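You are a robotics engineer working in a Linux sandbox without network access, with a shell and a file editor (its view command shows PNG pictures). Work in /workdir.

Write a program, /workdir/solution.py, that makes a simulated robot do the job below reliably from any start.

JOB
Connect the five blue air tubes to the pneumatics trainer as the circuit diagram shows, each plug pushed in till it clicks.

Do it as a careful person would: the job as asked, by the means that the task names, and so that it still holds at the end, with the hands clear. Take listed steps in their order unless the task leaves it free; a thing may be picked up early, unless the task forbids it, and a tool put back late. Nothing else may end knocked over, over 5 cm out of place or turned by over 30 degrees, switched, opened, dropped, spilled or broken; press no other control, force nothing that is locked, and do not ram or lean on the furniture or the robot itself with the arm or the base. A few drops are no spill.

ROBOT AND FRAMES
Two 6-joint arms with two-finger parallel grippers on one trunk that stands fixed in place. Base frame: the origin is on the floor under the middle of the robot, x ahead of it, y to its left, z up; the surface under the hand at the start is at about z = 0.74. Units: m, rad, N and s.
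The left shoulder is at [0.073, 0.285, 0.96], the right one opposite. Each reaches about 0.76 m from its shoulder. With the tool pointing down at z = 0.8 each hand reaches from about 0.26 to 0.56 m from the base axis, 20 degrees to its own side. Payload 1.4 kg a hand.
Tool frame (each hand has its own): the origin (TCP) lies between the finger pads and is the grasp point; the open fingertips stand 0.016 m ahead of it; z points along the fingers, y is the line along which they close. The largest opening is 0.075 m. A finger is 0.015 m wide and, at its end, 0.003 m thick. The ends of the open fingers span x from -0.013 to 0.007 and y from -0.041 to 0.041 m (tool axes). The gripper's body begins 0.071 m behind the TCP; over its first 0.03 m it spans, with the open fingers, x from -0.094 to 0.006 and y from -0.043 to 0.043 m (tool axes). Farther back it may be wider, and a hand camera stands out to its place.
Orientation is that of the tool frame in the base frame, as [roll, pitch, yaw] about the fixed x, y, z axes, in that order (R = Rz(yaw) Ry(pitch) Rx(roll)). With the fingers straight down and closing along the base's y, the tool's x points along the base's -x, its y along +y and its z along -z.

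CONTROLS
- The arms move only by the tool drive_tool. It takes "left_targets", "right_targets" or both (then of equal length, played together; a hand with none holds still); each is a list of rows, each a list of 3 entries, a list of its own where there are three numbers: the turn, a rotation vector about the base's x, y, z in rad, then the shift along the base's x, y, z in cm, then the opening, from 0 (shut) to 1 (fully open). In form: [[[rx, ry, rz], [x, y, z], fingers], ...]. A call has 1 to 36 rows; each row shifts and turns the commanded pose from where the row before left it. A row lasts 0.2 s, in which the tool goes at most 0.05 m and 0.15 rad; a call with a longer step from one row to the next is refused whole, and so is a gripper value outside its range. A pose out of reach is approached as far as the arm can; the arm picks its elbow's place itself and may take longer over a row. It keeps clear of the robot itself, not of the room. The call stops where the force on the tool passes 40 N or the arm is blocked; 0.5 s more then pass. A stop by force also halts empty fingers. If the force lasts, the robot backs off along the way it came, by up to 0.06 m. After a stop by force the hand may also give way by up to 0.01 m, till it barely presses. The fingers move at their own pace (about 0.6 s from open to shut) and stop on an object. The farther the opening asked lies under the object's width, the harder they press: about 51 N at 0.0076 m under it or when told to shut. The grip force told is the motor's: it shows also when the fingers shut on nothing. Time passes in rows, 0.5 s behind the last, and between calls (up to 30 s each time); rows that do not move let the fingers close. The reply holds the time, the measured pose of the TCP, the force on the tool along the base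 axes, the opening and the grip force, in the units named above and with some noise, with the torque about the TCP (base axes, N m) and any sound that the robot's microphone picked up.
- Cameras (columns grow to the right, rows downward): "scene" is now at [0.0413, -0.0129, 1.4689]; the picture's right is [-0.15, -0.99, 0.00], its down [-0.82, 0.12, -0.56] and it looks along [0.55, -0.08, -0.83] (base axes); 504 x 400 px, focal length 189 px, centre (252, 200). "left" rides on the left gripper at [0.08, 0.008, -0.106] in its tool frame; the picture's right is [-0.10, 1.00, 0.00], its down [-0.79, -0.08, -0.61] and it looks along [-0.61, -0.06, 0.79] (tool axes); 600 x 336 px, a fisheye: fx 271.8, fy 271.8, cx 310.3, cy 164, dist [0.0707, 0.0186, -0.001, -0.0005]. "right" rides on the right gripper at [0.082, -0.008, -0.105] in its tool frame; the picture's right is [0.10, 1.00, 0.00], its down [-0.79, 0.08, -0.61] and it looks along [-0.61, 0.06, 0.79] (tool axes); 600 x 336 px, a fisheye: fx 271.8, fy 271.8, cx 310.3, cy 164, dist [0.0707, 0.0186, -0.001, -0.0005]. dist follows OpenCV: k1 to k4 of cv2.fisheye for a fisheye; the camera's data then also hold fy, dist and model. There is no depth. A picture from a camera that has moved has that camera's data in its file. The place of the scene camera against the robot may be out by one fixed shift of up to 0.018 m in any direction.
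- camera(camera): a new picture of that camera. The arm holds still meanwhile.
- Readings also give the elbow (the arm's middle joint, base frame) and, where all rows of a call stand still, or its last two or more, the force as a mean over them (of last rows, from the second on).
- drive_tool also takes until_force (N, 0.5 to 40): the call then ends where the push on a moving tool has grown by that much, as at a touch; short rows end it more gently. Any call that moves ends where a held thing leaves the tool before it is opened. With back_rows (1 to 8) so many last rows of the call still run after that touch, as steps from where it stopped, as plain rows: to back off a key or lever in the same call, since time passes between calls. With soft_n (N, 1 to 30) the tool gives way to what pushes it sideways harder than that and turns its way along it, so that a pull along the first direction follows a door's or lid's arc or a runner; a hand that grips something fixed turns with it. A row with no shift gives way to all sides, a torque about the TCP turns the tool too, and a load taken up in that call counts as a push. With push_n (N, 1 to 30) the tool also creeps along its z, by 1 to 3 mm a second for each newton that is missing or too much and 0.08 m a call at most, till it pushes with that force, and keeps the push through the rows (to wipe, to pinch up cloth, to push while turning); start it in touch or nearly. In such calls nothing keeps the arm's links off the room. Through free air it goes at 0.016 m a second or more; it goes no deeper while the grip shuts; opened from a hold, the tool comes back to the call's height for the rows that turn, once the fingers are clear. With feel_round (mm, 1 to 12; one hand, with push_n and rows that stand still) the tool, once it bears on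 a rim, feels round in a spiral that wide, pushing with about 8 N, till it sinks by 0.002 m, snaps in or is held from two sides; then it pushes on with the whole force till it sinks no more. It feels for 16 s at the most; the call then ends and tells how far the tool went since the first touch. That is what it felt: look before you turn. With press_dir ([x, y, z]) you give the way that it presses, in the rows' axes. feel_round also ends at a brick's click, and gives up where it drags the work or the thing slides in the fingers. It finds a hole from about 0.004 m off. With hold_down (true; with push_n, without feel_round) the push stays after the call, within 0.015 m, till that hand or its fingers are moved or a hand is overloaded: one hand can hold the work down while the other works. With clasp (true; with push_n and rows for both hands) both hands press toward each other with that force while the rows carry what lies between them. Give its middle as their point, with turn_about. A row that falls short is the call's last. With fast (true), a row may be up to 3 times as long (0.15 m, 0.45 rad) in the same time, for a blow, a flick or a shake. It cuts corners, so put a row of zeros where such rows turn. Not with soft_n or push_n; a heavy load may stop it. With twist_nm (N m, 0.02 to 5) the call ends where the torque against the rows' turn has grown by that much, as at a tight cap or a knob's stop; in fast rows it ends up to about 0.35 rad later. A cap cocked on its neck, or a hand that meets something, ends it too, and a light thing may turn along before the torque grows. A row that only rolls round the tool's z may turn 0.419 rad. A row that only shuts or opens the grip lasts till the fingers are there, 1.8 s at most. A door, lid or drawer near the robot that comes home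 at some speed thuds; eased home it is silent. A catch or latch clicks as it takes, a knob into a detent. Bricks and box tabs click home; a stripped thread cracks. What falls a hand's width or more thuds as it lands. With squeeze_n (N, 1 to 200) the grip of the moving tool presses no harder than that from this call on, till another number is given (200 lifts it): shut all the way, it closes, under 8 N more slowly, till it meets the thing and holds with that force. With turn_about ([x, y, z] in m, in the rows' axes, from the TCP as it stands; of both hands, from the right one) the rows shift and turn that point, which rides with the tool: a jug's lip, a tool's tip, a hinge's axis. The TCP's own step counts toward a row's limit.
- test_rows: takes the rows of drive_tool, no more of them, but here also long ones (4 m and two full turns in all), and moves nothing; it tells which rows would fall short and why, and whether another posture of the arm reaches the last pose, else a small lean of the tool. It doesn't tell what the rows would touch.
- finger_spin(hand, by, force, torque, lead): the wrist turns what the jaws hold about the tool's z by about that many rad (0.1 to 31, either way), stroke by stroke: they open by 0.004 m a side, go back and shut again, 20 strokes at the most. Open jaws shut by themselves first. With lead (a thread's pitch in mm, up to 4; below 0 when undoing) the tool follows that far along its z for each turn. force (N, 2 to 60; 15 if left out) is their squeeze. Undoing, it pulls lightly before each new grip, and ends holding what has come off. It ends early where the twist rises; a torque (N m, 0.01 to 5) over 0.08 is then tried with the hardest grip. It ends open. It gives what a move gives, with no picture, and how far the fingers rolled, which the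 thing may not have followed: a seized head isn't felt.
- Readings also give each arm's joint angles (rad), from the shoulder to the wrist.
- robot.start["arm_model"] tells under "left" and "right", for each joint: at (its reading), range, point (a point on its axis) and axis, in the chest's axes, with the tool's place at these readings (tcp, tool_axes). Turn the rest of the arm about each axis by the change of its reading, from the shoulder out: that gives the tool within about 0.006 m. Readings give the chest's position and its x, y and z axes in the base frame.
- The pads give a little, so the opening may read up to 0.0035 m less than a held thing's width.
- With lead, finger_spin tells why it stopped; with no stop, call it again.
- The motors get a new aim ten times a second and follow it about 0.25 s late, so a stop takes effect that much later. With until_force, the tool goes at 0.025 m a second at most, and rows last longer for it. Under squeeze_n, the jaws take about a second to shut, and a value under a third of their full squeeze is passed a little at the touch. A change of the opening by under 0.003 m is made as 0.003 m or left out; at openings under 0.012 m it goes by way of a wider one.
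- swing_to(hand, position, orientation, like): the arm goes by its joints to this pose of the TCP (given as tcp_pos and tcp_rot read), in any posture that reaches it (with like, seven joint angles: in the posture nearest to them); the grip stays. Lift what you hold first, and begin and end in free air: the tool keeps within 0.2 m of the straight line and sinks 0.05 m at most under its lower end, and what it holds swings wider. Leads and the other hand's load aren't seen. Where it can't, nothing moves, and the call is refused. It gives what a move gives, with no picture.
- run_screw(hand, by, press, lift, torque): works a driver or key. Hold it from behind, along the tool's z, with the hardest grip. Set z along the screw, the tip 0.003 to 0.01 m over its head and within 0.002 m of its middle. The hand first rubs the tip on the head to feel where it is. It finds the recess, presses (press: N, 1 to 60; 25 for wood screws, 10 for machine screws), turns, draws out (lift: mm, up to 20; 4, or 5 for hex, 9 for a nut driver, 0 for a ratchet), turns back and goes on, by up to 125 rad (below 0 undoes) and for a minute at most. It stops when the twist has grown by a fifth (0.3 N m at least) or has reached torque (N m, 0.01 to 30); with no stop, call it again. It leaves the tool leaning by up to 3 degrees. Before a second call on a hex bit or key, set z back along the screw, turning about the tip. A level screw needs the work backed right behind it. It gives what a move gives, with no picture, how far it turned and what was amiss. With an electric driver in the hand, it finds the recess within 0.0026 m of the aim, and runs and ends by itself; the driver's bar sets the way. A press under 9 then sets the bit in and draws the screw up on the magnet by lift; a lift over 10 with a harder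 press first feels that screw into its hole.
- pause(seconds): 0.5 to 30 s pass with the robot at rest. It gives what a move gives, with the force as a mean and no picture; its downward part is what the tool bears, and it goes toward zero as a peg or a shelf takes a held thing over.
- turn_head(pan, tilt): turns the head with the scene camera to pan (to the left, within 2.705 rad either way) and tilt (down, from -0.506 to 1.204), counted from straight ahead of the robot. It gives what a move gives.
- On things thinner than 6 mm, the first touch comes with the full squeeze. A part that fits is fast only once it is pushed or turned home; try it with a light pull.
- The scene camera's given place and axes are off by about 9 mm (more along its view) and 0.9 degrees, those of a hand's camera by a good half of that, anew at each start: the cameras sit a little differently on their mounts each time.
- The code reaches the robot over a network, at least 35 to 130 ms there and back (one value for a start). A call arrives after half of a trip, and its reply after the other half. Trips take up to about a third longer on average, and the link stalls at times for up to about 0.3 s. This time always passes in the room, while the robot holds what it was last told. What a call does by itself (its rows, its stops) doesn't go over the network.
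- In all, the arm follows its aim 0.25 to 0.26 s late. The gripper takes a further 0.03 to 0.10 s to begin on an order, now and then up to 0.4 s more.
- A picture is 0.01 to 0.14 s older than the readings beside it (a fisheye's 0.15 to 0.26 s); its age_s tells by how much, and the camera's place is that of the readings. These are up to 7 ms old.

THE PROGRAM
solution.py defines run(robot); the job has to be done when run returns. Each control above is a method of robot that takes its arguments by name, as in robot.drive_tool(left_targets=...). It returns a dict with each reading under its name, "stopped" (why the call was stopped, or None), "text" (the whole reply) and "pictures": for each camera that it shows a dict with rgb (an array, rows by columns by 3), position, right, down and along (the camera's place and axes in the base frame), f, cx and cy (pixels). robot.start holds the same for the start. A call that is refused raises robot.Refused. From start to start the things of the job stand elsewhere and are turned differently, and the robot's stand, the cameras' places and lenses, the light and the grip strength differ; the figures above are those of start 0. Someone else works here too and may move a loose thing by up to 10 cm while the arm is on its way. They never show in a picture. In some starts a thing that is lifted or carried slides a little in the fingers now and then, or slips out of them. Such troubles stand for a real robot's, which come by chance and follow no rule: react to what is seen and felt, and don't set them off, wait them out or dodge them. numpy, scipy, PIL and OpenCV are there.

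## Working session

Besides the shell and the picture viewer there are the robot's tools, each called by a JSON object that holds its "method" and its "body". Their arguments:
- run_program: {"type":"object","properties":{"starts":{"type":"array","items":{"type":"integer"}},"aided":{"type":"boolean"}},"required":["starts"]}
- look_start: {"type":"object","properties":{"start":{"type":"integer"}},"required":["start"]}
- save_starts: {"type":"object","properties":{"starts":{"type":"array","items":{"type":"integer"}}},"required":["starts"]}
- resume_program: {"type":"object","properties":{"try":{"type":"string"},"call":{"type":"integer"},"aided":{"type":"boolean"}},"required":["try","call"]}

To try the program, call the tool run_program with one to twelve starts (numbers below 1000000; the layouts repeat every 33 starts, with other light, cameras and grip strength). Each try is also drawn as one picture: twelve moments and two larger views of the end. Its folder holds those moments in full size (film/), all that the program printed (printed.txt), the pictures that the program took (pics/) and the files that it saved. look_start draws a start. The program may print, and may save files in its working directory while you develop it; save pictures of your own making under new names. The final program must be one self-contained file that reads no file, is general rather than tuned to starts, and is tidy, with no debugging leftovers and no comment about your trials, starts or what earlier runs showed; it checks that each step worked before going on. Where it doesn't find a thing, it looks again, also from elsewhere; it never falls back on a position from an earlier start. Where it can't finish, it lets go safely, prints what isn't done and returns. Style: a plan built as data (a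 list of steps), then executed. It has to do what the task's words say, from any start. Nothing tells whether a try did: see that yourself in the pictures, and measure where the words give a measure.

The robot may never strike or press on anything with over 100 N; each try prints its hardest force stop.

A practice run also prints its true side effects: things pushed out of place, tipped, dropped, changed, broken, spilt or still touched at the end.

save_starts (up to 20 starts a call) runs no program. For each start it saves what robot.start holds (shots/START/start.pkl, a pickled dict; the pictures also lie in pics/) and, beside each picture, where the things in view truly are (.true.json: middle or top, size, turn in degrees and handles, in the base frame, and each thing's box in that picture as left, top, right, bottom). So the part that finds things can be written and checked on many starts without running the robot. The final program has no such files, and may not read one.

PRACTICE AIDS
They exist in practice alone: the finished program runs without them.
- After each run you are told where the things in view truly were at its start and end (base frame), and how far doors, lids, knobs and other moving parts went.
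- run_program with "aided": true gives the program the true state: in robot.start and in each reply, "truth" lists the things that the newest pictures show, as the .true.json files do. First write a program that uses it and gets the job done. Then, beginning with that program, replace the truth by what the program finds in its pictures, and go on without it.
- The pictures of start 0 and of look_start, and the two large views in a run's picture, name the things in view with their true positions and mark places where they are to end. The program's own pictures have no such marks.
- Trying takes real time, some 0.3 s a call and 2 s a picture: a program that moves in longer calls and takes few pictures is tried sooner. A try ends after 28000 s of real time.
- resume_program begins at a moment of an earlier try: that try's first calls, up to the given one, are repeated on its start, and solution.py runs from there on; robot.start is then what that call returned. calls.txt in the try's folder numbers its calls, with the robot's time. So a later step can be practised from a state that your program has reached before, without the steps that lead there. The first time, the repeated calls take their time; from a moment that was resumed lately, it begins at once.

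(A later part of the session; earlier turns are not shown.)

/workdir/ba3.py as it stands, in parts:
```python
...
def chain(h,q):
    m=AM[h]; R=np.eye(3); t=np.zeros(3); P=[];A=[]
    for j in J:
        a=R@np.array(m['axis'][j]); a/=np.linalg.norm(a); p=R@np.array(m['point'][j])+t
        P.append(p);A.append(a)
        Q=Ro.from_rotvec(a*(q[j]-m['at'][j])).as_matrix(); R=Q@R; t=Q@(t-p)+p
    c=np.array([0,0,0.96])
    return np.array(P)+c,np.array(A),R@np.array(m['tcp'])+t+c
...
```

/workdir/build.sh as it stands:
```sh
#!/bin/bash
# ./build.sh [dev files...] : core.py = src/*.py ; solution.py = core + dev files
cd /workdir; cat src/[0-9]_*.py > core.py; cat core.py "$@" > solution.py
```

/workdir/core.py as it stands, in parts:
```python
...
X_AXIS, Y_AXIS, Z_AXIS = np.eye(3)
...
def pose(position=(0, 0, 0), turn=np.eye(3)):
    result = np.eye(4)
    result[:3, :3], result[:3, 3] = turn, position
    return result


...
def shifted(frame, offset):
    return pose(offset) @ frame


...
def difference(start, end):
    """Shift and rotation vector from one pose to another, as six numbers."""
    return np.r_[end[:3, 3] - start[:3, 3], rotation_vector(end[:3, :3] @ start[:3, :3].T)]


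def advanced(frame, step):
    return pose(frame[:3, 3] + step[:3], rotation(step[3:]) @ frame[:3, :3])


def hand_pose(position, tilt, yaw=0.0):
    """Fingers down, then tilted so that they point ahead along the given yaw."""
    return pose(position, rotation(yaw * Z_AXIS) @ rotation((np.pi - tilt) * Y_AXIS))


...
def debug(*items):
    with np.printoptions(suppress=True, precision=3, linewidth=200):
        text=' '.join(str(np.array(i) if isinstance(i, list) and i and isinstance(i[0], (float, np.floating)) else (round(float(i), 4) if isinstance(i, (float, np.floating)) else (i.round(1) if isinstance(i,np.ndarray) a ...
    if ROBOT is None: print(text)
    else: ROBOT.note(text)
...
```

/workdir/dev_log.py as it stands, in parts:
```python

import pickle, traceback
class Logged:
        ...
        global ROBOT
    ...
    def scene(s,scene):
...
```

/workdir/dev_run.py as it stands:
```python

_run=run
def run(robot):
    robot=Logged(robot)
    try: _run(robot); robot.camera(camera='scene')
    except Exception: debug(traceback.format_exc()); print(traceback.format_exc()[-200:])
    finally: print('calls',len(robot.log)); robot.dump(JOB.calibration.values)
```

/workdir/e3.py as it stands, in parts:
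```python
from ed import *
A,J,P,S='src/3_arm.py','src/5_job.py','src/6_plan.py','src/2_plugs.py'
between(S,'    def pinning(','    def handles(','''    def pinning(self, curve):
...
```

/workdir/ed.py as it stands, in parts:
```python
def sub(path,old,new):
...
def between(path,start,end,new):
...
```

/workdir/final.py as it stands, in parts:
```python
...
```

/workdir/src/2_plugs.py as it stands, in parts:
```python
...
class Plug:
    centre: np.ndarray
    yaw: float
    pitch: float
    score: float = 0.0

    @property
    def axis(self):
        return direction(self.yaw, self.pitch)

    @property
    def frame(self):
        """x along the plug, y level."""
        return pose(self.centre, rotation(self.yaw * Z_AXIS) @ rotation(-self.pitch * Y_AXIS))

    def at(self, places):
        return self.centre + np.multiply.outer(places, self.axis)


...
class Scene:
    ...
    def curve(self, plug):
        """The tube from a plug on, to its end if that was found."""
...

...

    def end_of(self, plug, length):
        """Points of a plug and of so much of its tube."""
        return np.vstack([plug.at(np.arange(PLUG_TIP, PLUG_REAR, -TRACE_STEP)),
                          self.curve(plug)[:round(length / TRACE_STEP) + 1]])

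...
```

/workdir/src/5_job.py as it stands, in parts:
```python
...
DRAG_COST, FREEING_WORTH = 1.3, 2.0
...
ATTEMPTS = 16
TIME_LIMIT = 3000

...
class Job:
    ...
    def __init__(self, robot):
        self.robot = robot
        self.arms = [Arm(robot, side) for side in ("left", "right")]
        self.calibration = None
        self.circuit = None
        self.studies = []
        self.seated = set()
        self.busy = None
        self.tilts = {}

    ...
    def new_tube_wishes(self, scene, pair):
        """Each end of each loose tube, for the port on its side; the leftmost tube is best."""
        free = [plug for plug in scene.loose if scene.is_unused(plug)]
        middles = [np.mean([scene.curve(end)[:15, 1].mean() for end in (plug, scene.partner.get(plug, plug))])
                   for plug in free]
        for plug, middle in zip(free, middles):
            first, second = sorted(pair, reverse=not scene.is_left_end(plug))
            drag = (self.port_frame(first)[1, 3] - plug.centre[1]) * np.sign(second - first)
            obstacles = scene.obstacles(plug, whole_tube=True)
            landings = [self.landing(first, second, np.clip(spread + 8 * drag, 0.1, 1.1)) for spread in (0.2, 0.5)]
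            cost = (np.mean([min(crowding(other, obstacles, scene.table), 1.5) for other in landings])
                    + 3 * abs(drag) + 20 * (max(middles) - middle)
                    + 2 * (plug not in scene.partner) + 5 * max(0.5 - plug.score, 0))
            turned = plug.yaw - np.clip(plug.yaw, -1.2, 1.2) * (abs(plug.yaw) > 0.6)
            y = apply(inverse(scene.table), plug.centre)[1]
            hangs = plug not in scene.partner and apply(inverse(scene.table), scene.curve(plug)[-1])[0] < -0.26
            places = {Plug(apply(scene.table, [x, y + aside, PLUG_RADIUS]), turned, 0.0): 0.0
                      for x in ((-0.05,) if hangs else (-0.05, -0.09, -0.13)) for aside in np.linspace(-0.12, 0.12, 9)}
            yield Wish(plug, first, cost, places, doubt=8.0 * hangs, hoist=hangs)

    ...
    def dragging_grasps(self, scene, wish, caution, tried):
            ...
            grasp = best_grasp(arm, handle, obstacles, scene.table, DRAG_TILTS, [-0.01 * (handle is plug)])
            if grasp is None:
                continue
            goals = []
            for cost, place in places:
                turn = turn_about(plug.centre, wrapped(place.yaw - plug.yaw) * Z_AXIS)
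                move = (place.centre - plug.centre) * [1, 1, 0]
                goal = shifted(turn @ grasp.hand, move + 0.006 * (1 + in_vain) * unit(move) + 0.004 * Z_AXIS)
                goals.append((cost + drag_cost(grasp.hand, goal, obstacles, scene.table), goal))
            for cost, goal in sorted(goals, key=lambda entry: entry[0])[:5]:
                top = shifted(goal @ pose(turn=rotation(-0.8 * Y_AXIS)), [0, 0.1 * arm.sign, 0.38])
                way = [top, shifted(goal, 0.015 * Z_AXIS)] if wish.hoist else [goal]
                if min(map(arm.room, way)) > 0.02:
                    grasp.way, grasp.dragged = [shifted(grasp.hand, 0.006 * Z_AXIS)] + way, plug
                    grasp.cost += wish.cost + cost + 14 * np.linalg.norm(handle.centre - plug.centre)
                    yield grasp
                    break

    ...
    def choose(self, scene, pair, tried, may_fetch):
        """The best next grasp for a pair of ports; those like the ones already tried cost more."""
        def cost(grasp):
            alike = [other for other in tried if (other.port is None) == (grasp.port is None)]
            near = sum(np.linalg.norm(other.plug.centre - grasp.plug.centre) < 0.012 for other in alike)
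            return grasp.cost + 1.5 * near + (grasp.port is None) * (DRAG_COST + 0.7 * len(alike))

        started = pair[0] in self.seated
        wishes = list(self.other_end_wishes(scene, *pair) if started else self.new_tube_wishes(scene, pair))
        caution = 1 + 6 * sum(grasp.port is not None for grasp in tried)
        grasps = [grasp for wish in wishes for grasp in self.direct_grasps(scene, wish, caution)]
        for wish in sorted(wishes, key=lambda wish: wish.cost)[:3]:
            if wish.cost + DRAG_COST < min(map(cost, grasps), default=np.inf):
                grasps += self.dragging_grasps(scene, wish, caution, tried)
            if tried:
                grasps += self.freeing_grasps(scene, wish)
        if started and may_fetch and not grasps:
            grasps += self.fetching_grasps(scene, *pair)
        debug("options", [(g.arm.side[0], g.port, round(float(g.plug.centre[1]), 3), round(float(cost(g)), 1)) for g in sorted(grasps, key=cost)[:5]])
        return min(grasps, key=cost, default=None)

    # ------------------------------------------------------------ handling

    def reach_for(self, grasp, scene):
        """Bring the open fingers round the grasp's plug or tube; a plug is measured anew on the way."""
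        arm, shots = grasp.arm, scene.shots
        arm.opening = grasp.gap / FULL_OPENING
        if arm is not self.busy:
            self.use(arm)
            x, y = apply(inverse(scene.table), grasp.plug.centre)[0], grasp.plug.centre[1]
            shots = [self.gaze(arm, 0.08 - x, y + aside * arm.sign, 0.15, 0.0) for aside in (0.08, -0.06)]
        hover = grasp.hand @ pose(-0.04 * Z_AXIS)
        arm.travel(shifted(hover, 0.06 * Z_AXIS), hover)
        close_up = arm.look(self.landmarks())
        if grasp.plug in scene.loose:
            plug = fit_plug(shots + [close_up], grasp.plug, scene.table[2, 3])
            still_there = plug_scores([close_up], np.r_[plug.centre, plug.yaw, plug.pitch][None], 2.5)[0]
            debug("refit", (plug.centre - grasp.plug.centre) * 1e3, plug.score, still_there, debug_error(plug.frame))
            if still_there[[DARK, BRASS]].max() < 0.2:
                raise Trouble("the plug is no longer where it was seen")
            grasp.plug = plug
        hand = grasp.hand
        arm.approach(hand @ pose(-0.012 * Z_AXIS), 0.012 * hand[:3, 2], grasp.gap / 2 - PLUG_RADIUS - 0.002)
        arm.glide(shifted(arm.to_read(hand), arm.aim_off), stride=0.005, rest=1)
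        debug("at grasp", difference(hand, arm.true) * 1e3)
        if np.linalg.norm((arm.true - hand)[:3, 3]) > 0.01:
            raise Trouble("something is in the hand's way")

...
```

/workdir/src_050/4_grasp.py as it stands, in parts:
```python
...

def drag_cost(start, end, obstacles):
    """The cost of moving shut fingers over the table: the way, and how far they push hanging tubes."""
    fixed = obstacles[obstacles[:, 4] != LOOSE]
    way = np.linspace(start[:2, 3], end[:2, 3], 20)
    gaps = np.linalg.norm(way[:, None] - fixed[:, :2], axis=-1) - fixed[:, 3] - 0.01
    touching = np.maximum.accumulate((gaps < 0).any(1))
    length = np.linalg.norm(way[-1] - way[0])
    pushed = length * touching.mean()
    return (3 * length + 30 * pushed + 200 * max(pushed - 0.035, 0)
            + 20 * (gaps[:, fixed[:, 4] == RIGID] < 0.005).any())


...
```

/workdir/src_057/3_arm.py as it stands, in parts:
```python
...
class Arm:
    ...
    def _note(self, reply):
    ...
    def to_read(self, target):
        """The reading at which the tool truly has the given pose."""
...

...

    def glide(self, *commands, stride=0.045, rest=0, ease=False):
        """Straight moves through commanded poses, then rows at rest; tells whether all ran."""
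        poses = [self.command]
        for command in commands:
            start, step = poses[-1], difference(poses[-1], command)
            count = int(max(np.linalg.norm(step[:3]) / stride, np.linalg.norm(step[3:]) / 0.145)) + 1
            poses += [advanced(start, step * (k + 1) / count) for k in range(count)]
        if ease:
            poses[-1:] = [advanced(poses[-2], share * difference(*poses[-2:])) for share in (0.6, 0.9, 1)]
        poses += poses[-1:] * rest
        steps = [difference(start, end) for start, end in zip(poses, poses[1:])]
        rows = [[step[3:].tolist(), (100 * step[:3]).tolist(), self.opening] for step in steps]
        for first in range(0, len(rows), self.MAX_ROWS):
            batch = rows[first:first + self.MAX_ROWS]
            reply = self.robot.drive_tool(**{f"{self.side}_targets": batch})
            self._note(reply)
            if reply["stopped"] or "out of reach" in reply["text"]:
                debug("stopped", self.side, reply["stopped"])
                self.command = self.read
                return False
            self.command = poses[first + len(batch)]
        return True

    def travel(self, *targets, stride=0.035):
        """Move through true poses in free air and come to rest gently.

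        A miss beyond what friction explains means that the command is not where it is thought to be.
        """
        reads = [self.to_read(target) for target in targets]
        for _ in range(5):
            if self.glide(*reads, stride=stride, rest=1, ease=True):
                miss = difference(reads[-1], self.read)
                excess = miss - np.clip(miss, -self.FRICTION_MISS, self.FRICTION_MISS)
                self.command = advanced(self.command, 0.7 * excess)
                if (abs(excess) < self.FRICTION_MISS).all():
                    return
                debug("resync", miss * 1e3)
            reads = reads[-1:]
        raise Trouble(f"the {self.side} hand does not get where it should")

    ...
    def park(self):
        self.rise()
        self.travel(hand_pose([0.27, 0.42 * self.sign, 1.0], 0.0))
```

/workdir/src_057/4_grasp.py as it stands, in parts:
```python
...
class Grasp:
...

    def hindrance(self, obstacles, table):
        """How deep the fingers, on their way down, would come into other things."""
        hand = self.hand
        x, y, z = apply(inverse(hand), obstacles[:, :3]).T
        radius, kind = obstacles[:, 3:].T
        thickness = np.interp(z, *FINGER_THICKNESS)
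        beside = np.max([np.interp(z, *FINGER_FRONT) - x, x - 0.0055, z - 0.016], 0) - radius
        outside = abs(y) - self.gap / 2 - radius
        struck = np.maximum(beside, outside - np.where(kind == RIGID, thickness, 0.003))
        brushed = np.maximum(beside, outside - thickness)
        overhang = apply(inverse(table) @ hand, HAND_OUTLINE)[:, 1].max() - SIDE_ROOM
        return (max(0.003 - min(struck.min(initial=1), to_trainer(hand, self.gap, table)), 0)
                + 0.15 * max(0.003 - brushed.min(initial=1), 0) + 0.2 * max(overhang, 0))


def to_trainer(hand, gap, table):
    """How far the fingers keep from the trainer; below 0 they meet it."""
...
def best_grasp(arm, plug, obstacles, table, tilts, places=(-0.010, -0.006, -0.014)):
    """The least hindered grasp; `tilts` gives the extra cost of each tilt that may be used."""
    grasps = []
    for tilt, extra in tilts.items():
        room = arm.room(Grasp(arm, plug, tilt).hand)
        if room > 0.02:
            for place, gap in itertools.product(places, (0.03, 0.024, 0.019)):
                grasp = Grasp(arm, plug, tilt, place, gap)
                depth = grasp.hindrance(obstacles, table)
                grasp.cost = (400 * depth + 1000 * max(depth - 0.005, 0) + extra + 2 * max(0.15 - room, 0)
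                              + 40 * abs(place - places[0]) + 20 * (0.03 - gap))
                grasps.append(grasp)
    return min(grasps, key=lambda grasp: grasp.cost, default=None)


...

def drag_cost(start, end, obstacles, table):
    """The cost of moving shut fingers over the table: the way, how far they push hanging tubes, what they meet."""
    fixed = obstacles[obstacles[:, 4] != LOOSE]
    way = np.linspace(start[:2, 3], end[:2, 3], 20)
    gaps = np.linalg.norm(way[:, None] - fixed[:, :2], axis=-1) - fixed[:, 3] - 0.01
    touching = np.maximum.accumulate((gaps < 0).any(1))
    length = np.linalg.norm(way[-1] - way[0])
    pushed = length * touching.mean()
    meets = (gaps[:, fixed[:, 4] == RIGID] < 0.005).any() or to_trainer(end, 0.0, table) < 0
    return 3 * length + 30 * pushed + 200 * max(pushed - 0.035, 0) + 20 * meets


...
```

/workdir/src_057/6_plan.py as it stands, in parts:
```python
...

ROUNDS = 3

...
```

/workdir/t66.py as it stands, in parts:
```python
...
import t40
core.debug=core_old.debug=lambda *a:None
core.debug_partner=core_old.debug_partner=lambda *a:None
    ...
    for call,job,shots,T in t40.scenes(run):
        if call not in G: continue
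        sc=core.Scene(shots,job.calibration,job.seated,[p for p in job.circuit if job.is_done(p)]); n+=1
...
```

```bash
cd /workdir; export OMP_NUM_THREADS=1 OPENBLAS_NUM_THREADS=1; PYTHONPATH=. python3 - <<'E'
from ed import *
between('src/3_arm.py','    def glide(','    def travel(','''    def rows(self, poses):
        """The rows that lead through commanded poses."""
        steps = [difference(start, end) for start, end in zip([self.command, *poses], poses)]
        return [[step[3:].tolist(), (100 * step[:3]).tolist(), self.opening] for step in steps]

    def _drive(self, poses):
        """One call through commanded poses; returns the reply's text if it ended early."""
        reply = self.robot.drive_tool(**{f"{self.side}_targets": self.rows(poses)})
        self._note(reply)
        ended = reply["stopped"] or "out of reach" in reply["text"]
        if ended: debug("stopped", self.side, reply["stopped"] or reply["text"].split("out of reach")[1][:120])
        self.command = self.read if ended else poses[-1]
        return reply["text"] if ended else None

    def glide(self, *commands, stride=0.045, rest=0, ease=False):
        """Straight moves through commanded poses, then rows at rest; tells whether all ran.

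        An arm that has come up against the robot's body gets a little away from it.
        """
        poses = [self.command]
        for command in commands:
            start, step = poses[-1], difference(poses[-1], command)
            count = int(max(np.linalg.norm(step[:3]) / stride, np.linalg.norm(step[3:]) / 0.145)) + 1
            poses += [advanced(start, step * (k + 1) / count) for k in range(count)]
        if ease:
            poses[-1:] = [advanced(poses[-2], share * difference(*poses[-2:])) for share in (0.6, 0.9, 1)]
        poses += poses[-1:] * rest
        for first in range(1, len(poses), self.MAX_ROWS):
            why = self._drive(poses[first:first + self.MAX_ROWS])
            if why:
                if "robot's body" in why:
                    self._drive([shifted(self.read, [0.02, 0.01 * self.sign, 0])])
                return False
        return True

''')
sub('src/3_arm.py','''        self.travel(hand_pose([0.27, 0.42 * self.sign, 1.0], 0.0))''','''        self.travel(self.parked)''')
sub('src/3_arm.py','''        self.calibration = None
        self.play''','''        self.parked = hand_pose([0.27, 0.42 * self.sign, 1.0], 0.0)
        self.calibration = None
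        self.play''')
sub('src/4_grasp.py','''    def hindrance(self''','''    @property
    def way_in(self):
        """The poses from which the hand comes down to the grasp."""
        hover = self.hand @ pose(-0.04 * Z_AXIS)
        return [shifted(hover, 0.06 * Z_AXIS), hover]

    def hindrance(self''')
sub('src/5_job.py','''        hover = grasp.hand @ pose(-0.04 * Z_AXIS)
        arm.travel(shifted(hover, 0.06 * Z_AXIS), hover)
''','''        arm.travel(*grasp.way_in)
''')
sub('src/5_job.py','''        return min(grasps, key=cost, default=None)

''','''        best = sorted(grasps, key=cost)[:8]
        return next(itertools.chain(filter(self.clears_body, best), best), None)

    def clears_body(self, grasp):
        """Whether the robot finds the grasp's whole way in reach, once the other arm is parked."""
        way = [grasp.arm.true, *grasp.way_in, grasp.hand, *(grasp.way or ())]
        ways = {arm: way if arm is grasp.arm else [arm.parked] * len(way) for arm in self.arms}
        reply = self.robot.test_rows(**{f"{arm.side}_targets": arm.rows([arm.to_read(target) for target in targets])
                                        for arm, targets in ways.items()})
        if "fall short" in reply["text"]: debug("SHORT", grasp.arm.side, grasp.port, reply["text"][:150])
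        return "fall short" not in reply["text"]

''')
sub('src/5_job.py','''                goals.append((cost + drag_cost(grasp.hand, goal, obstacles, scene.table), goal))
''','''                if to_trainer(goal, 0.0, scene.table) > 0:
                    goals.append((cost + drag_cost(grasp.hand, goal, obstacles), goal))
''')
sub('src/5_job.py','''            if min(map(arm.room, way)) > 0.02:
                grasp.way = way
                grasp.cost += (wish.cost + wish.doubt + 0.5 * costs[place] + 8 * length - FREEING_WORTH
                               + 0.5 * drag_cost(start, drawn, obstacles, scene.table))''','''            if min(map(arm.room, way)) > 0.02 and min(to_trainer(hand, 0.0, scene.table) for hand in way) > 0:
                grasp.way = way
                grasp.cost += (wish.cost + wish.doubt + 0.5 * costs[place] + 8 * length - FREEING_WORTH
                               + 0.5 * drag_cost(start, drawn, obstacles))''')
sub('src/4_grasp.py','def drag_cost(start, end, obstacles, table):','def drag_cost(start, end, obstacles):')
sub('src/4_grasp.py',' or to_trainer(end, 0.0, table) < 0\n','\n')
sub('src/4_grasp.py','''                grasps.append(grasp)
''','''                if to_trainer(grasp.hand, gap, table) > -0.004:
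                    grasps.append(grasp)
''')
sub('src/2_plugs.py','''    def end_of(''','''    def is_covered(self, plug):
        """Whether another loose tube lies on a plug's own, and would be carried along."""
        for other in self.loose:
            x, y, z = np.moveaxis(self.curve(other)[:32] - self.curve(plug)[:32, None], -1, 0)
            heights = z[np.hypot(x, y) < 0.005]
            if other not in (plug, self.partner.get(plug)) and len(heights) and heights.mean() > 0.0035:
                return True
        return False

    def end_of(''')
sub('src/5_job.py','''+ 3 * abs(drag) + 20 * (max(middles) - middle)
''','''+ 3 * abs(drag) + 20 * (max(middles) - middle) + 1.5 * scene.is_covered(plug)
''')
sub('src/5_job.py','TIME_LIMIT = 3000','TIME_LIMIT = 4500')
sub('src/6_plan.py','ROUNDS = 3','ROUNDS = 4')
E
./build.sh dev_log.py dev_run.py; sed -i 's/^core.debug=core_old/core.Job.clears_body=lambda s,g:True\ncore.debug=core_old/' t66.py; (python3 t66.py 061_start1339 056_start1322 056_start1327 056_start1330 > /tmp/o1 2>&1 &  python3 t66.py 061_start1344 056_start1345 056_start1347 061_start1417 056_start1338 > /tmp/o2 2>&1; wait); cat /tmp/o1 /tmp/o2 | cut -c1-190
```

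```text
start1339 366 (5, 8) r 8 [-0.134 -0.383] t0.45 p-0.01 c0.3 => r 5 [-0.292 -0.332] t0.45 p-0.01 c0.8
start1339 748 (7, 9) r None [-0.179 -0.404] t0.35 p-0.0 c69.3 by [0.18 0.   1.2 ] => none
start1339 910 (7, 9) r None [ 0.    -0.499] t0.0 p-0.0 c21.2 by [-0.07 -0.1  -1.2 ] => r None [-0.015 -0.489] t0.35 p-0.0 c28.7 by [-0.05 -0.09 -1.2 ]
061_start1339 49 0.5 0.5
056_start1322 10 0.1 0.1
start1327 45 (0, 1) l 1 [-0.059 -0.124] t0.45 p-0.01 c1.3 => l 0 [-0.012 -0.055] t0.6 p-0.014 c1.6
056_start1327 10 0.2 0.1
056_start1330 14 0.3 0.3
start1344 217 (2, 6) l 2 [-0.146 -0.305] t0.45 p-0.01 c1.3 => r 6 [-0.145 -0.353] t0.45 p-0.01 c1.7
061_start1344 16 0.5 0.5
056_start1345 12 0.3 0.3
056_start1347 17 0.3 0.3
061_start1417 13 0.2 0.2
056_start1338 11 0.2 0.1
```

```bash
cd /workdir; export OMP_NUM_THREADS=1 OPENBLAS_NUM_THREADS=1; PYTHONPATH=. python3 - <<'E'
from ed import *
sub('src/5_job.py','''turned, 0.0): 0.0
                      for x in ((-0.05,) if hangs else (-0.05, -0.09, -0.13)) for aside in np.linspace(-0.12, 0.12, 9)}''','''turned, 0.0): 100 * hangs * (-0.05 - x)
                      for x in (-0.05, -0.09, -0.13) for aside in np.linspace(-0.12, 0.12, 9)}''')
E
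./build.sh dev_log.py dev_run.py; python3 - <<'E'
s=open('t66.py').read()
s=s.replace("if call not in G: continue","if call not in G or not (740<call<1100): continue")
open('t73.py','w').write(s)
E
python3 t73.py 061_start1339; python3 showpics.py 061_start1339 742 744 746 748; cat dev_resume.py; head -20 mkstate.py
```

```text
start1339 748 (7, 9) r None [-0.179 -0.404] t0.35 p-0.0 c69.3 by [0.18 0.   1.2 ] => r None [-0.251 -0.402] t0.0 p-0.0 c23.6 by [0.15 0.12 1.2 ]
start1339 910 (7, 9) r None [ 0.    -0.499] t0.0 p-0.0 c21.2 by [-0.07 -0.1  -1.2 ] => r None [-0.015 -0.489] t0.35 p-0.0 c28.7 by [-0.05 -0.09 -1.2 ]
061_start1339 12 1.1 1.3
def load_job(robot):
    class U(pickle.Unpickler):
        def persistent_load(s,k): return robot if k=='robot' else None
        def find_class(s,mod,name): return globals()[name] if mod=='sol' else super().find_class(mod,name)
    return U(open('/workdir/state.pkl','rb')).load()
"""replay a logged run offline up to a call and pickle the Job:  mkstate.py RUN CALL"""
import sys,pickle,types,copyreg,io,os,numpy as np
class Stop(BaseException): pass
def replay(run,call=10**9,source=None,hook=None):
    log,ex=pickle.load(open(f'/workdir/runs/{run}/log.pkl','rb'))
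    m=types.ModuleType('sol'); sys.modules['sol']=m
    exec(compile(open(source or f'/workdir/runs/{run}/solution.py').read(),'sol','exec'),m.__dict__)
    out={}
    class R:
        start=log[0][2]; Refused=RuntimeError; n=0
        def __getattr__(s,name):
            def f(**kw):
                if R.n>=min(call,len(log)-1):
                    if not out:
                        fr=sys._getframe(); loc={}
                        while fr: loc={**fr.f_locals,**loc} if fr.f_code.co_filename=='sol' else loc; fr=fr.f_back
                        job=getattr(m,'JOB',None) or loc['job']
                        for a in job.arms:
                            c=m.Arm(R,a.side)
                            for n,k,r in log[1:R.n+1]:
```

View /workdir/v/a.png

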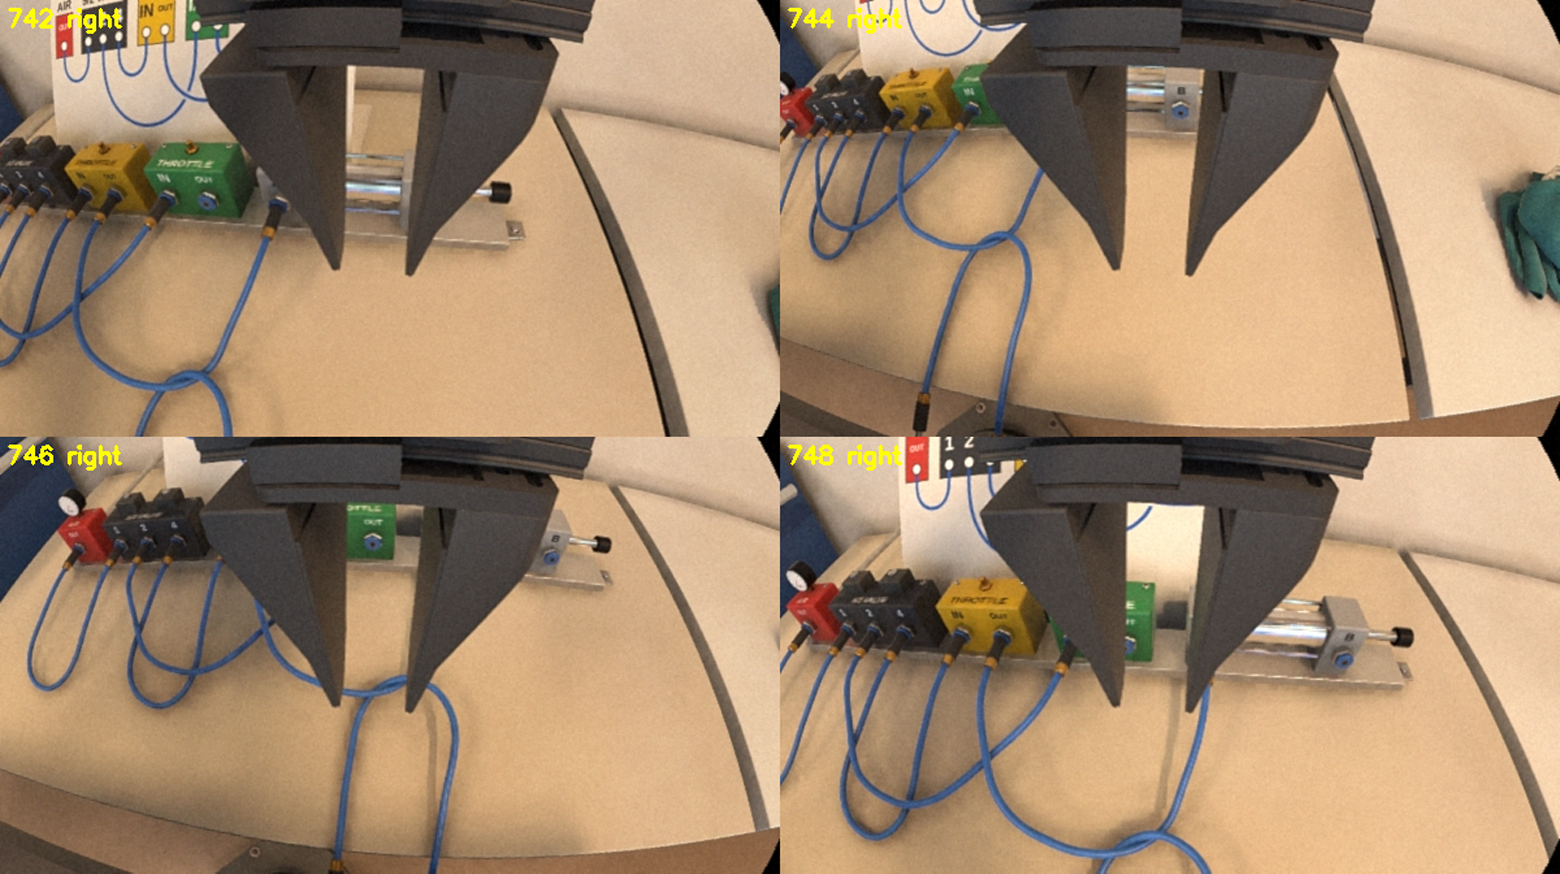

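```bash
cd /workdir; export OMP_NUM_THREADS=1 OPENBLAS_NUM_THREADS=1; python3 final.py; ./build.sh dev_log.py dev_run.py
```

```text
line 1048 129
unused run
2016 lines; open/pickle/truth: ['import itertools', 'import dataclass', 'import cv2', 'import numpy']
```

{"method": "run_program", "body": {"starts": [1537,1545,1549,1542,1543,1534,1525,1528], "aided": true}}

```text
start 1537: the program ran to its end; ended at 1061 s after 747 calls; force stops 0; side effects: none; picture: runs/063_start1537/film.png
truly, at the start (base frame, m): blue air tube middle [0.266, 0.042, 0.747]; tube plug middle [0.338, 0.129, 0.746], turned -59.0 degrees; tube plug middle [0.366, 0.077, 0.747], turned -47.0 degrees; blue air tube middle [0.286, -0.011, 0.745]; tube plug middle [0.413, -0.014, 0.746], turned -112.0 degrees; tube plug middle [0.33, -0.127, 0.747], turned -136.0 degrees; blue air tube middle [0.349, -0.113, 0.744]; tube plug middle [0.445, -0.048, 0.746], turned -77.0 degrees; tube plug middle [0.463, -0.142, 0.746], turned -83.0 degrees; blue air tube middle [0.264, -0.245, 0.748]; tube plug middle [0.307, -0.148, 0.751], turned -46.0 degrees; tube plug middle [0.354, -0.178, 0.746], turned -34.0 degrees; blue air tube middle [0.252, -0.231, 0.745]; tube plug middle [0.351, -0.286, 0.747], turned -141.0 degrees; tube plug middle [0.285, -0.341, 0.746], turned -142.0 degrees; circuit diagram middle [0.652, -0.113, 0.873], turned -92.0 degrees
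truly, at the end (base frame, m): blue air tube middle [0.374, 0.166, 0.768]; tube plug middle [0.479, 0.205, 0.785], turned -91.0 degrees; tube plug middle [0.479, 0.125, 0.784], turned -90.0 degrees; blue air tube middle [0.375, -0.001, 0.765]; tube plug middle [0.479, 0.035, 0.785], turned -91.0 degrees; tube plug middle [0.479, -0.038, 0.785], turned -90.0 degrees; blue air tube middle [0.387, -0.037, 0.772]; tube plug middle [0.479, 0.079, 0.785], turned -88.0 degrees; tube plug middle [0.479, -0.152, 0.785], turned -91.0 degrees; blue air tube middle [0.38, -0.173, 0.772]; tube plug middle [0.479, -0.083, 0.785], turned -89.0 degrees; tube plug middle [0.479, -0.268, 0.785], turned -90.0 degrees; blue air tube middle [0.383, -0.293, 0.764]; tube plug middle [0.478, -0.198, 0.785], turned -88.0 degrees; tube plug middle [0.479, -0.392, 0.785], turned -91.0 degrees
All five tubes are connected.
calls 748

start 1545: the program ran to its end; ended at 1002 s after 751 calls; force stops 0; side effects: none; picture: runs/063_start1545/film.png
truly, at the start (base frame, m): blue air tube middle [0.37, 0.444, 0.744]; tube plug middle [0.479, 0.478, 0.746], turned -94.0 degrees; tube plug middle [0.473, 0.394, 0.746], turned -94.0 degrees; blue air tube middle [0.299, 0.206, 0.744]; tube plug middle [0.392, 0.273, 0.746], turned -75.0 degrees; tube plug middle [0.413, 0.192, 0.746], turned -75.0 degrees; blue air tube middle [0.41, 0.225, 0.748]; tube plug middle [0.522, 0.222, 0.746], turned -113.0 degrees; tube plug middle [0.49, 0.145, 0.746], turned -113.0 degrees; blue air tube middle [0.328, 0.065, 0.744]; tube plug middle [0.431, 0.114, 0.746], turned -86.0 degrees; tube plug middle [0.437, 0.03, 0.746], turned -86.0 degrees; blue air tube middle [0.382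, -0.226, 0.744]; tube plug middle [0.495, -0.211, 0.746], turned -104.0 degrees; tube plug middle [0.475, -0.293, 0.746], turned -104.0 degrees
truly, at the end (base frame, m): blue air tube middle [0.424, 0.363, 0.767]; tube plug middle [0.529, 0.405, 0.785], turned -90.0 degrees; tube plug middle [0.529, 0.325, 0.785], turned -89.0 degrees; blue air tube middle [0.438, 0.163, 0.769]; tube plug middle [0.529, 0.279, 0.785], turned -88.0 degrees; tube plug middle [0.529, 0.048, 0.785], turned -92.0 degrees; blue air tube middle [0.426, 0.198, 0.769]; tube plug middle [0.529, 0.235, 0.784], turned -90.0 degrees; tube plug middle [0.529, 0.162, 0.785], turned -89.0 degrees; blue air tube middle [0.43, 0.023, 0.769]; tube plug middle [0.529, 0.117, 0.784], turned -89.0 degrees; tube plug middle [0.529, -0.068, 0.785], turned -90.0 degrees; blue air tube middle [0.431, -0.094, 0.771]; tube plug middle [0.529, 0.002, 0.784], turned -89.0 degrees; tube plug middle [0.528, -0.192, 0.784], turned -91.0 degrees; teal t-shirt middle [0.448, -0.691, 0.77], its own corners (two of the hem, then the upper outer ends) [[0.37, -0.67, 0.742], [0.437, -0.719, 0.744], [0.436, -0.776, 0.741], [0.393, -0.601, 0.741]], the middle of its top edge [0.546, -0.715, 0.749], 17% lying open
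While connecting valve 2 to green IN: the tube is caught
While connecting valve 2 to green IN: the tube is caught
All five tubes are connected.
calls 752

start 1549: the program ran to its end; ended at 965 s after 724 calls; force stops 0; side effects: none; picture: runs/063_start1549/film.png
truly, at the start (base frame, m): blue air tube middle [0.318, 0.143, 0.746]; tube plug middle [0.42, 0.207, 0.746], turned -79.0 degrees; tube plug middle [0.428, 0.103, 0.747], turned -88.0 degrees; blue air tube middle [0.411, 0.112, 0.744]; tube plug middle [0.498, 0.183, 0.746], turned -73.0 degrees; tube plug middle [0.525, 0.112, 0.746], turned -69.0 degrees; blue air tube middle [0.392, 0.027, 0.744]; tube plug middle [0.51, 0.06, 0.746], turned -111.0 degrees; tube plug middle [0.48, -0.019, 0.746], turned -111.0 degrees; blue air tube middle [0.41, -0.135, 0.744]; tube plug middle [0.522, -0.161, 0.746], turned -125.0 degrees; tube plug middle [0.47, -0.235, 0.746], turned -128.0 degrees; blue air tube middle [0.369, -0.243, 0.745]; tube plug middle [0.471, -0.187, 0.747], turned -83.0 degrees; tube plug middle [0.477, -0.271, 0.746], turned -81.0 degrees
truly, at the end (base frame, m): blue air tube middle [0.424, 0.214, 0.767]; tube plug middle [0.529, 0.255, 0.785], turned -90.0 degrees; tube plug middle [0.529, 0.174, 0.784], turned -89.0 degrees; blue air tube middle [0.437, 0.014, 0.771]; tube plug middle [0.529, 0.129, 0.785], turned -88.0 degrees; tube plug middle [0.529, -0.102, 0.785], turned -92.0 degrees; blue air tube middle [0.432, 0.018, 0.764]; tube plug middle [0.529, 0.085, 0.784], turned -90.0 degrees; tube plug middle [0.529, 0.012, 0.784], turned -90.0 degrees; blue air tube middle [0.43, -0.124, 0.77]; tube plug middle [0.529, -0.033, 0.785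], turned -89.0 degrees; tube plug middle [0.529, -0.218, 0.785], turned -91.0 degrees; blue air tube middle [0.431, -0.244, 0.77]; tube plug middle [0.529, -0.148, 0.785], turned -89.0 degrees; tube plug middle [0.529, -0.342, 0.785], turned -91.0 degrees
All five tubes are connected.
calls 725

start 1542: the program ran to its end; ended at 1036 s after 773 calls; force stops 0; side effects: none; picture: runs/063_start1542/film.png
truly, at the start (base frame, m): blue air tube middle [0.295, 0.232, 0.744]; tube plug middle [0.364, 0.323, 0.746], turned -59.0 degrees; tube plug middle [0.408, 0.251, 0.746], turned -59.0 degrees; blue air tube middle [0.393, 0.006, 0.745]; tube plug middle [0.473, 0.079, 0.746], turned -63.0 degrees; blue air tube middle [0.329, -0.019, 0.752]; tube plug middle [0.427, 0.041, 0.746], turned -82.0 degrees; tube plug middle [0.439, -0.042, 0.746], turned -82.0 degrees; blue air tube middle [0.282, 0.021, 0.743]; tube plug middle [0.394, -0.001, 0.746], turned -123.0 degrees; tube plug middle [0.349, -0.071, 0.746], turned -123.0 degrees; blue air tube middle [0.325, -0.151, 0.744]; tube plug middle [0.439, -0.15, 0.746], turned -111.0 degrees; tube plug middle [0.409, -0.229, 0.746], turned -111.0 degrees
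truly, at the end (base frame, m): blue air tube middle [0.425, 0.264, 0.764]; tube plug middle [0.529, 0.305, 0.784], turned -91.0 degrees; tube plug middle [0.529, 0.225, 0.784], turned -90.0 degrees; blue air tube middle [0.426, 0.111, 0.765]; tube plug middle [0.529, 0.135, 0.785], turned -90.0 degrees; tube plug middle [0.529, 0.062, 0.785], turned -90.0 degrees; blue air tube middle [0.438, 0.061, 0.773]; tube plug middle [0.529, 0.179, 0.785], turned -88.0 degrees; tube plug middle [0.529, -0.052, 0.785], turned -92.0 degrees; blue air tube middle [0.443, -0.064, 0.775]; tube plug middle [0.529, 0.017, 0.785], turned -89.0 degrees; tube plug middle [0.528, -0.168, 0.784], turned -91.0 degrees; blue air tube middle [0.431, -0.196, 0.772]; tube plug middle [0.529, -0.098, 0.785], turned -89.0 degrees; tube plug middle [0.529, -0.292, 0.785], turned -91.0 degrees
All five tubes are connected.
calls 774

start 1543: the program ran to its end; ended at 1026 s after 766 calls; force stops 0; side effects: none; picture: runs/063_start1543/film.png
truly, at the start (base frame, m): blue air tube middle [0.325, 0.291, 0.744]; tube plug middle [0.389, 0.387, 0.746], turned -54.0 degrees; tube plug middle [0.433, 0.318, 0.746], turned -54.0 degrees; blue air tube middle [0.276, 0.172, 0.743]; tube plug middle [0.381, 0.157, 0.746], turned -117.0 degrees; tube plug middle [0.374, 0.137, 0.746], turned -91.0 degrees; blue air tube middle [0.368, 0.122, 0.744]; tube plug middle [0.486, 0.151, 0.746], turned -129.0 degrees; tube plug middle [0.432, 0.086, 0.746], turned -130.0 degrees; blue air tube middle [0.368, -0.12, 0.744]; tube plug middle [0.458, -0.055, 0.746], turned -73.0 degrees; tube plug middle [0.473, -0.105, 0.746], turned -61.0 degrees; blue air tube middle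 [0.366, -0.219, 0.746]; tube plug middle [0.459, -0.262, 0.746], turned -136.0 degrees; tube plug middle [0.449, -0.288, 0.746], turned -110.0 degrees
truly, at the end (base frame, m): blue air tube middle [0.424, 0.314, 0.766]; tube plug middle [0.529, 0.355, 0.785], turned -90.0 degrees; tube plug middle [0.529, 0.275, 0.784], turned -90.0 degrees; blue air tube middle [0.425, 0.149, 0.764]; tube plug middle [0.529, 0.185, 0.784], turned -90.0 degrees; tube plug middle [0.529, 0.112, 0.784], turned -89.0 degrees; blue air tube middle [0.449, 0.097, 0.774]; tube plug middle [0.529, 0.23, 0.785], turned -89.0 degrees; tube plug middle [0.529, -0.002, 0.785], turned -92.0 degrees; blue air tube middle [0.431, -0.026, 0.768]; tube plug middle [0.529, 0.067, 0.785], turned -89.0 degrees; tube plug middle [0.529, -0.118, 0.785], turned -91.0 degrees; blue air tube middle [0.431, -0.144, 0.77]; tube plug middle [0.529, -0.048, 0.785], turned -89.0 degrees; tube plug middle [0.528, -0.242, 0.784], turned -91.0 degrees; teal t-shirt middle [0.448, -0.741, 0.77], its own corners (two of the hem, then the upper outer ends) [[0.37, -0.72, 0.742], [0.437, -0.769, 0.744], [0.436, -0.826, 0.741], [0.393, -0.651, 0.741]], the middle of its top edge [0.546, -0.765, 0.749], 17% lying open
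All five tubes are connected.
calls 767

start 1534: the program ran to its end; ended at 962 s after 697 calls; force stops 0; side effects: none; picture: runs/063_start1534/film.png
truly, at the start (base frame, m): blue air tube middle [0.349, 0.405, 0.744]; tube plug middle [0.462, 0.42, 0.746], turned -104.0 degrees; tube plug middle [0.442, 0.338, 0.746], turned -104.0 degrees; blue air tube middle [0.32, 0.268, 0.744]; tube plug middle [0.432, 0.25, 0.746], turned -121.0 degrees; tube plug middle [0.389, 0.178, 0.746], turned -121.0 degrees; blue air tube middle [0.316, 0.074, 0.744]; tube plug middle [0.425, 0.108, 0.746], turned -94.0 degrees; tube plug middle [0.419, 0.025, 0.746], turned -94.0 degrees; blue air tube middle [0.333, -0.031, 0.744]; tube plug middle [0.447, -0.036, 0.746], turned -114.0 degrees; tube plug middle [0.413, -0.113, 0.746], turned -114.0 degrees; blue air tube middle [0.323, -0.294, 0.744]; tube plug middle [0.411, -0.221, 0.746], turned -72.0 degrees; tube plug middle [0.437, -0.3, 0.746], turned -72.0 degrees; circuit diagram middle [0.657, 0.009, 0.873], turned -89.0 degrees
truly, at the end (base frame, m): blue air tube middle [0.374, 0.316, 0.767]; tube plug middle [0.479, 0.355, 0.785], turned -91.0 degrees; tube plug middle [0.479, 0.275, 0.785], turned -90.0 degrees; blue air tube middle [0.375, 0.148, 0.764]; tube plug middle [0.479, 0.185, 0.784], turned -91.0 degrees; tube plug middle [0.479, 0.112, 0.785], turned -90.0 degrees; blue air tube middle [0.388, 0.112, 0.768]; tube plug middle [0.479, 0.229, 0.785], turned -89.0 degrees; tube plug middle [0.478, -0.002, 0.784], turned -92.0 degrees; blue air tube middle [0.381, -0.024, 0.767]; tube plug middle [0.479, 0.067, 0.784], turned -89.0 degrees; tube plug middle [0.479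, -0.118, 0.784], turned -90.0 degrees; blue air tube middle [0.381, -0.144, 0.768]; tube plug middle [0.479, -0.048, 0.785], turned -89.0 degrees; tube plug middle [0.478, -0.242, 0.784], turned -91.0 degrees; teal t-shirt middle [0.398, -0.741, 0.77], its own corners (two of the hem, then the upper outer ends) [[0.32, -0.72, 0.742], [0.387, -0.769, 0.744], [0.386, -0.826, 0.741], [0.343, -0.651, 0.741]], the middle of its top edge [0.496, -0.765, 0.749], 17% lying open
All five tubes are connected.
calls 698

start 1525: the program ran to its end; ended at 839 s after 654 calls; force stops 0; side effects: none; picture: runs/063_start1525/film.png
truly, at the start (base frame, m): blue air tube middle [0.286, 0.172, 0.744]; tube plug middle [0.393, 0.205, 0.748], turned -95.0 degrees; tube plug middle [0.39, 0.122, 0.746], turned -96.0 degrees; blue air tube middle [0.416, 0.224, 0.744]; tube plug middle [0.528, 0.2, 0.746], turned -124.0 degrees; tube plug middle [0.481, 0.131, 0.746], turned -122.0 degrees; blue air tube middle [0.344, -0.029, 0.744]; tube plug middle [0.458, -0.024, 0.746], turned -109.0 degrees; tube plug middle [0.431, -0.104, 0.746], turned -109.0 degrees; blue air tube middle [0.3, -0.164, 0.744]; tube plug middle [0.413, -0.154, 0.746], turned -107.0 degrees; tube plug middle [0.389, -0.235, 0.746], turned -107.0 degrees; blue air tube middle [0.412, -0.401, 0.744]; tube plug middle [0.513, -0.348, 0.746], turned -84.0 degrees; tube plug middle [0.522, -0.431, 0.746], turned -84.0 degrees
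truly, at the end (base frame, m): blue air tube middle [0.425, 0.048, 0.765]; tube plug middle [0.529, 0.085, 0.785], turned -90.0 degrees; tube plug middle [0.529, 0.012, 0.785], turned -91.0 degrees; blue air tube middle [0.424, 0.215, 0.769]; tube plug middle [0.529, 0.255, 0.785], turned -90.0 degrees; tube plug middle [0.529, 0.175, 0.785], turned -89.0 degrees; blue air tube middle [0.437, 0.014, 0.772]; tube plug middle [0.529, 0.129, 0.785], turned -88.0 degrees; tube plug middle [0.529, -0.102, 0.785], turned -91.0 degrees; blue air tube middle [0.43, -0.124, 0.77]; tube plug middle [0.529, -0.033, 0.785], turned -89.0 degrees; tube plug middle [0.528, -0.218, 0.784], turned -90.0 degrees; blue air tube middle [0.431, -0.244, 0.77]; tube plug middle [0.529, -0.148, 0.785], turned -89.0 degrees; tube plug middle [0.529, -0.342, 0.785], turned -90.0 degrees
All five tubes are connected.
calls 655

start 1528: the program ran to its end; ended at 1011 s after 751 calls; force stops 0; side effects: none; picture: runs/063_start1528/film.png
truly, at the start (base frame, m): blue air tube middle [0.401, 0.287, 0.744]; tube plug middle [0.515, 0.29, 0.746], turned -110.0 degrees; tube plug middle [0.487, 0.211, 0.746], turned -110.0 degrees; blue air tube middle [0.389, -0.003, 0.744]; tube plug middle [0.461, 0.086, 0.746], turned -61.0 degrees; tube plug middle [0.502, 0.013, 0.746], turned -60.0 degrees; blue air tube middle [0.384, -0.116, 0.744]; tube plug middle [0.49, -0.08, 0.746], turned -90.0 degrees; tube plug middle [0.49, -0.164, 0.746], turned -90.0 degrees; blue air tube middle [0.301, -0.196, 0.744]; tube plug middle [0.412, -0.168, 0.746], turned -98.0 degrees; tube plug middle [0.401, -0.252, 0.746], turned -98.0 degrees; blue air tube middle [0.396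, -0.323, 0.744]; tube plug middle [0.503, -0.283, 0.746], turned -91.0 degrees; tube plug middle [0.501, -0.367, 0.746], turned -91.0 degrees
truly, at the end (base frame, m): blue air tube middle [0.424, 0.165, 0.767]; tube plug middle [0.529, 0.205, 0.784], turned -91.0 degrees; tube plug middle [0.529, 0.125, 0.785], turned -90.0 degrees; blue air tube middle [0.425, -0.001, 0.764]; tube plug middle [0.529, 0.035, 0.785], turned -90.0 degrees; tube plug middle [0.529, -0.038, 0.784], turned -90.0 degrees; blue air tube middle [0.438, -0.035, 0.772]; tube plug middle [0.529, 0.08, 0.785], turned -89.0 degrees; tube plug middle [0.529, -0.152, 0.785], turned -91.0 degrees; blue air tube middle [0.445, -0.164, 0.778]; tube plug middle [0.529, -0.083, 0.785], turned -90.0 degrees; tube plug middle [0.529, -0.268, 0.785], turned -90.0 degrees; blue air tube middle [0.432, -0.295, 0.768]; tube plug middle [0.529, -0.198, 0.785], turned -90.0 degrees; tube plug middle [0.528, -0.392, 0.784], turned -91.0 degrees
All five tubes are connected.
calls 752
```

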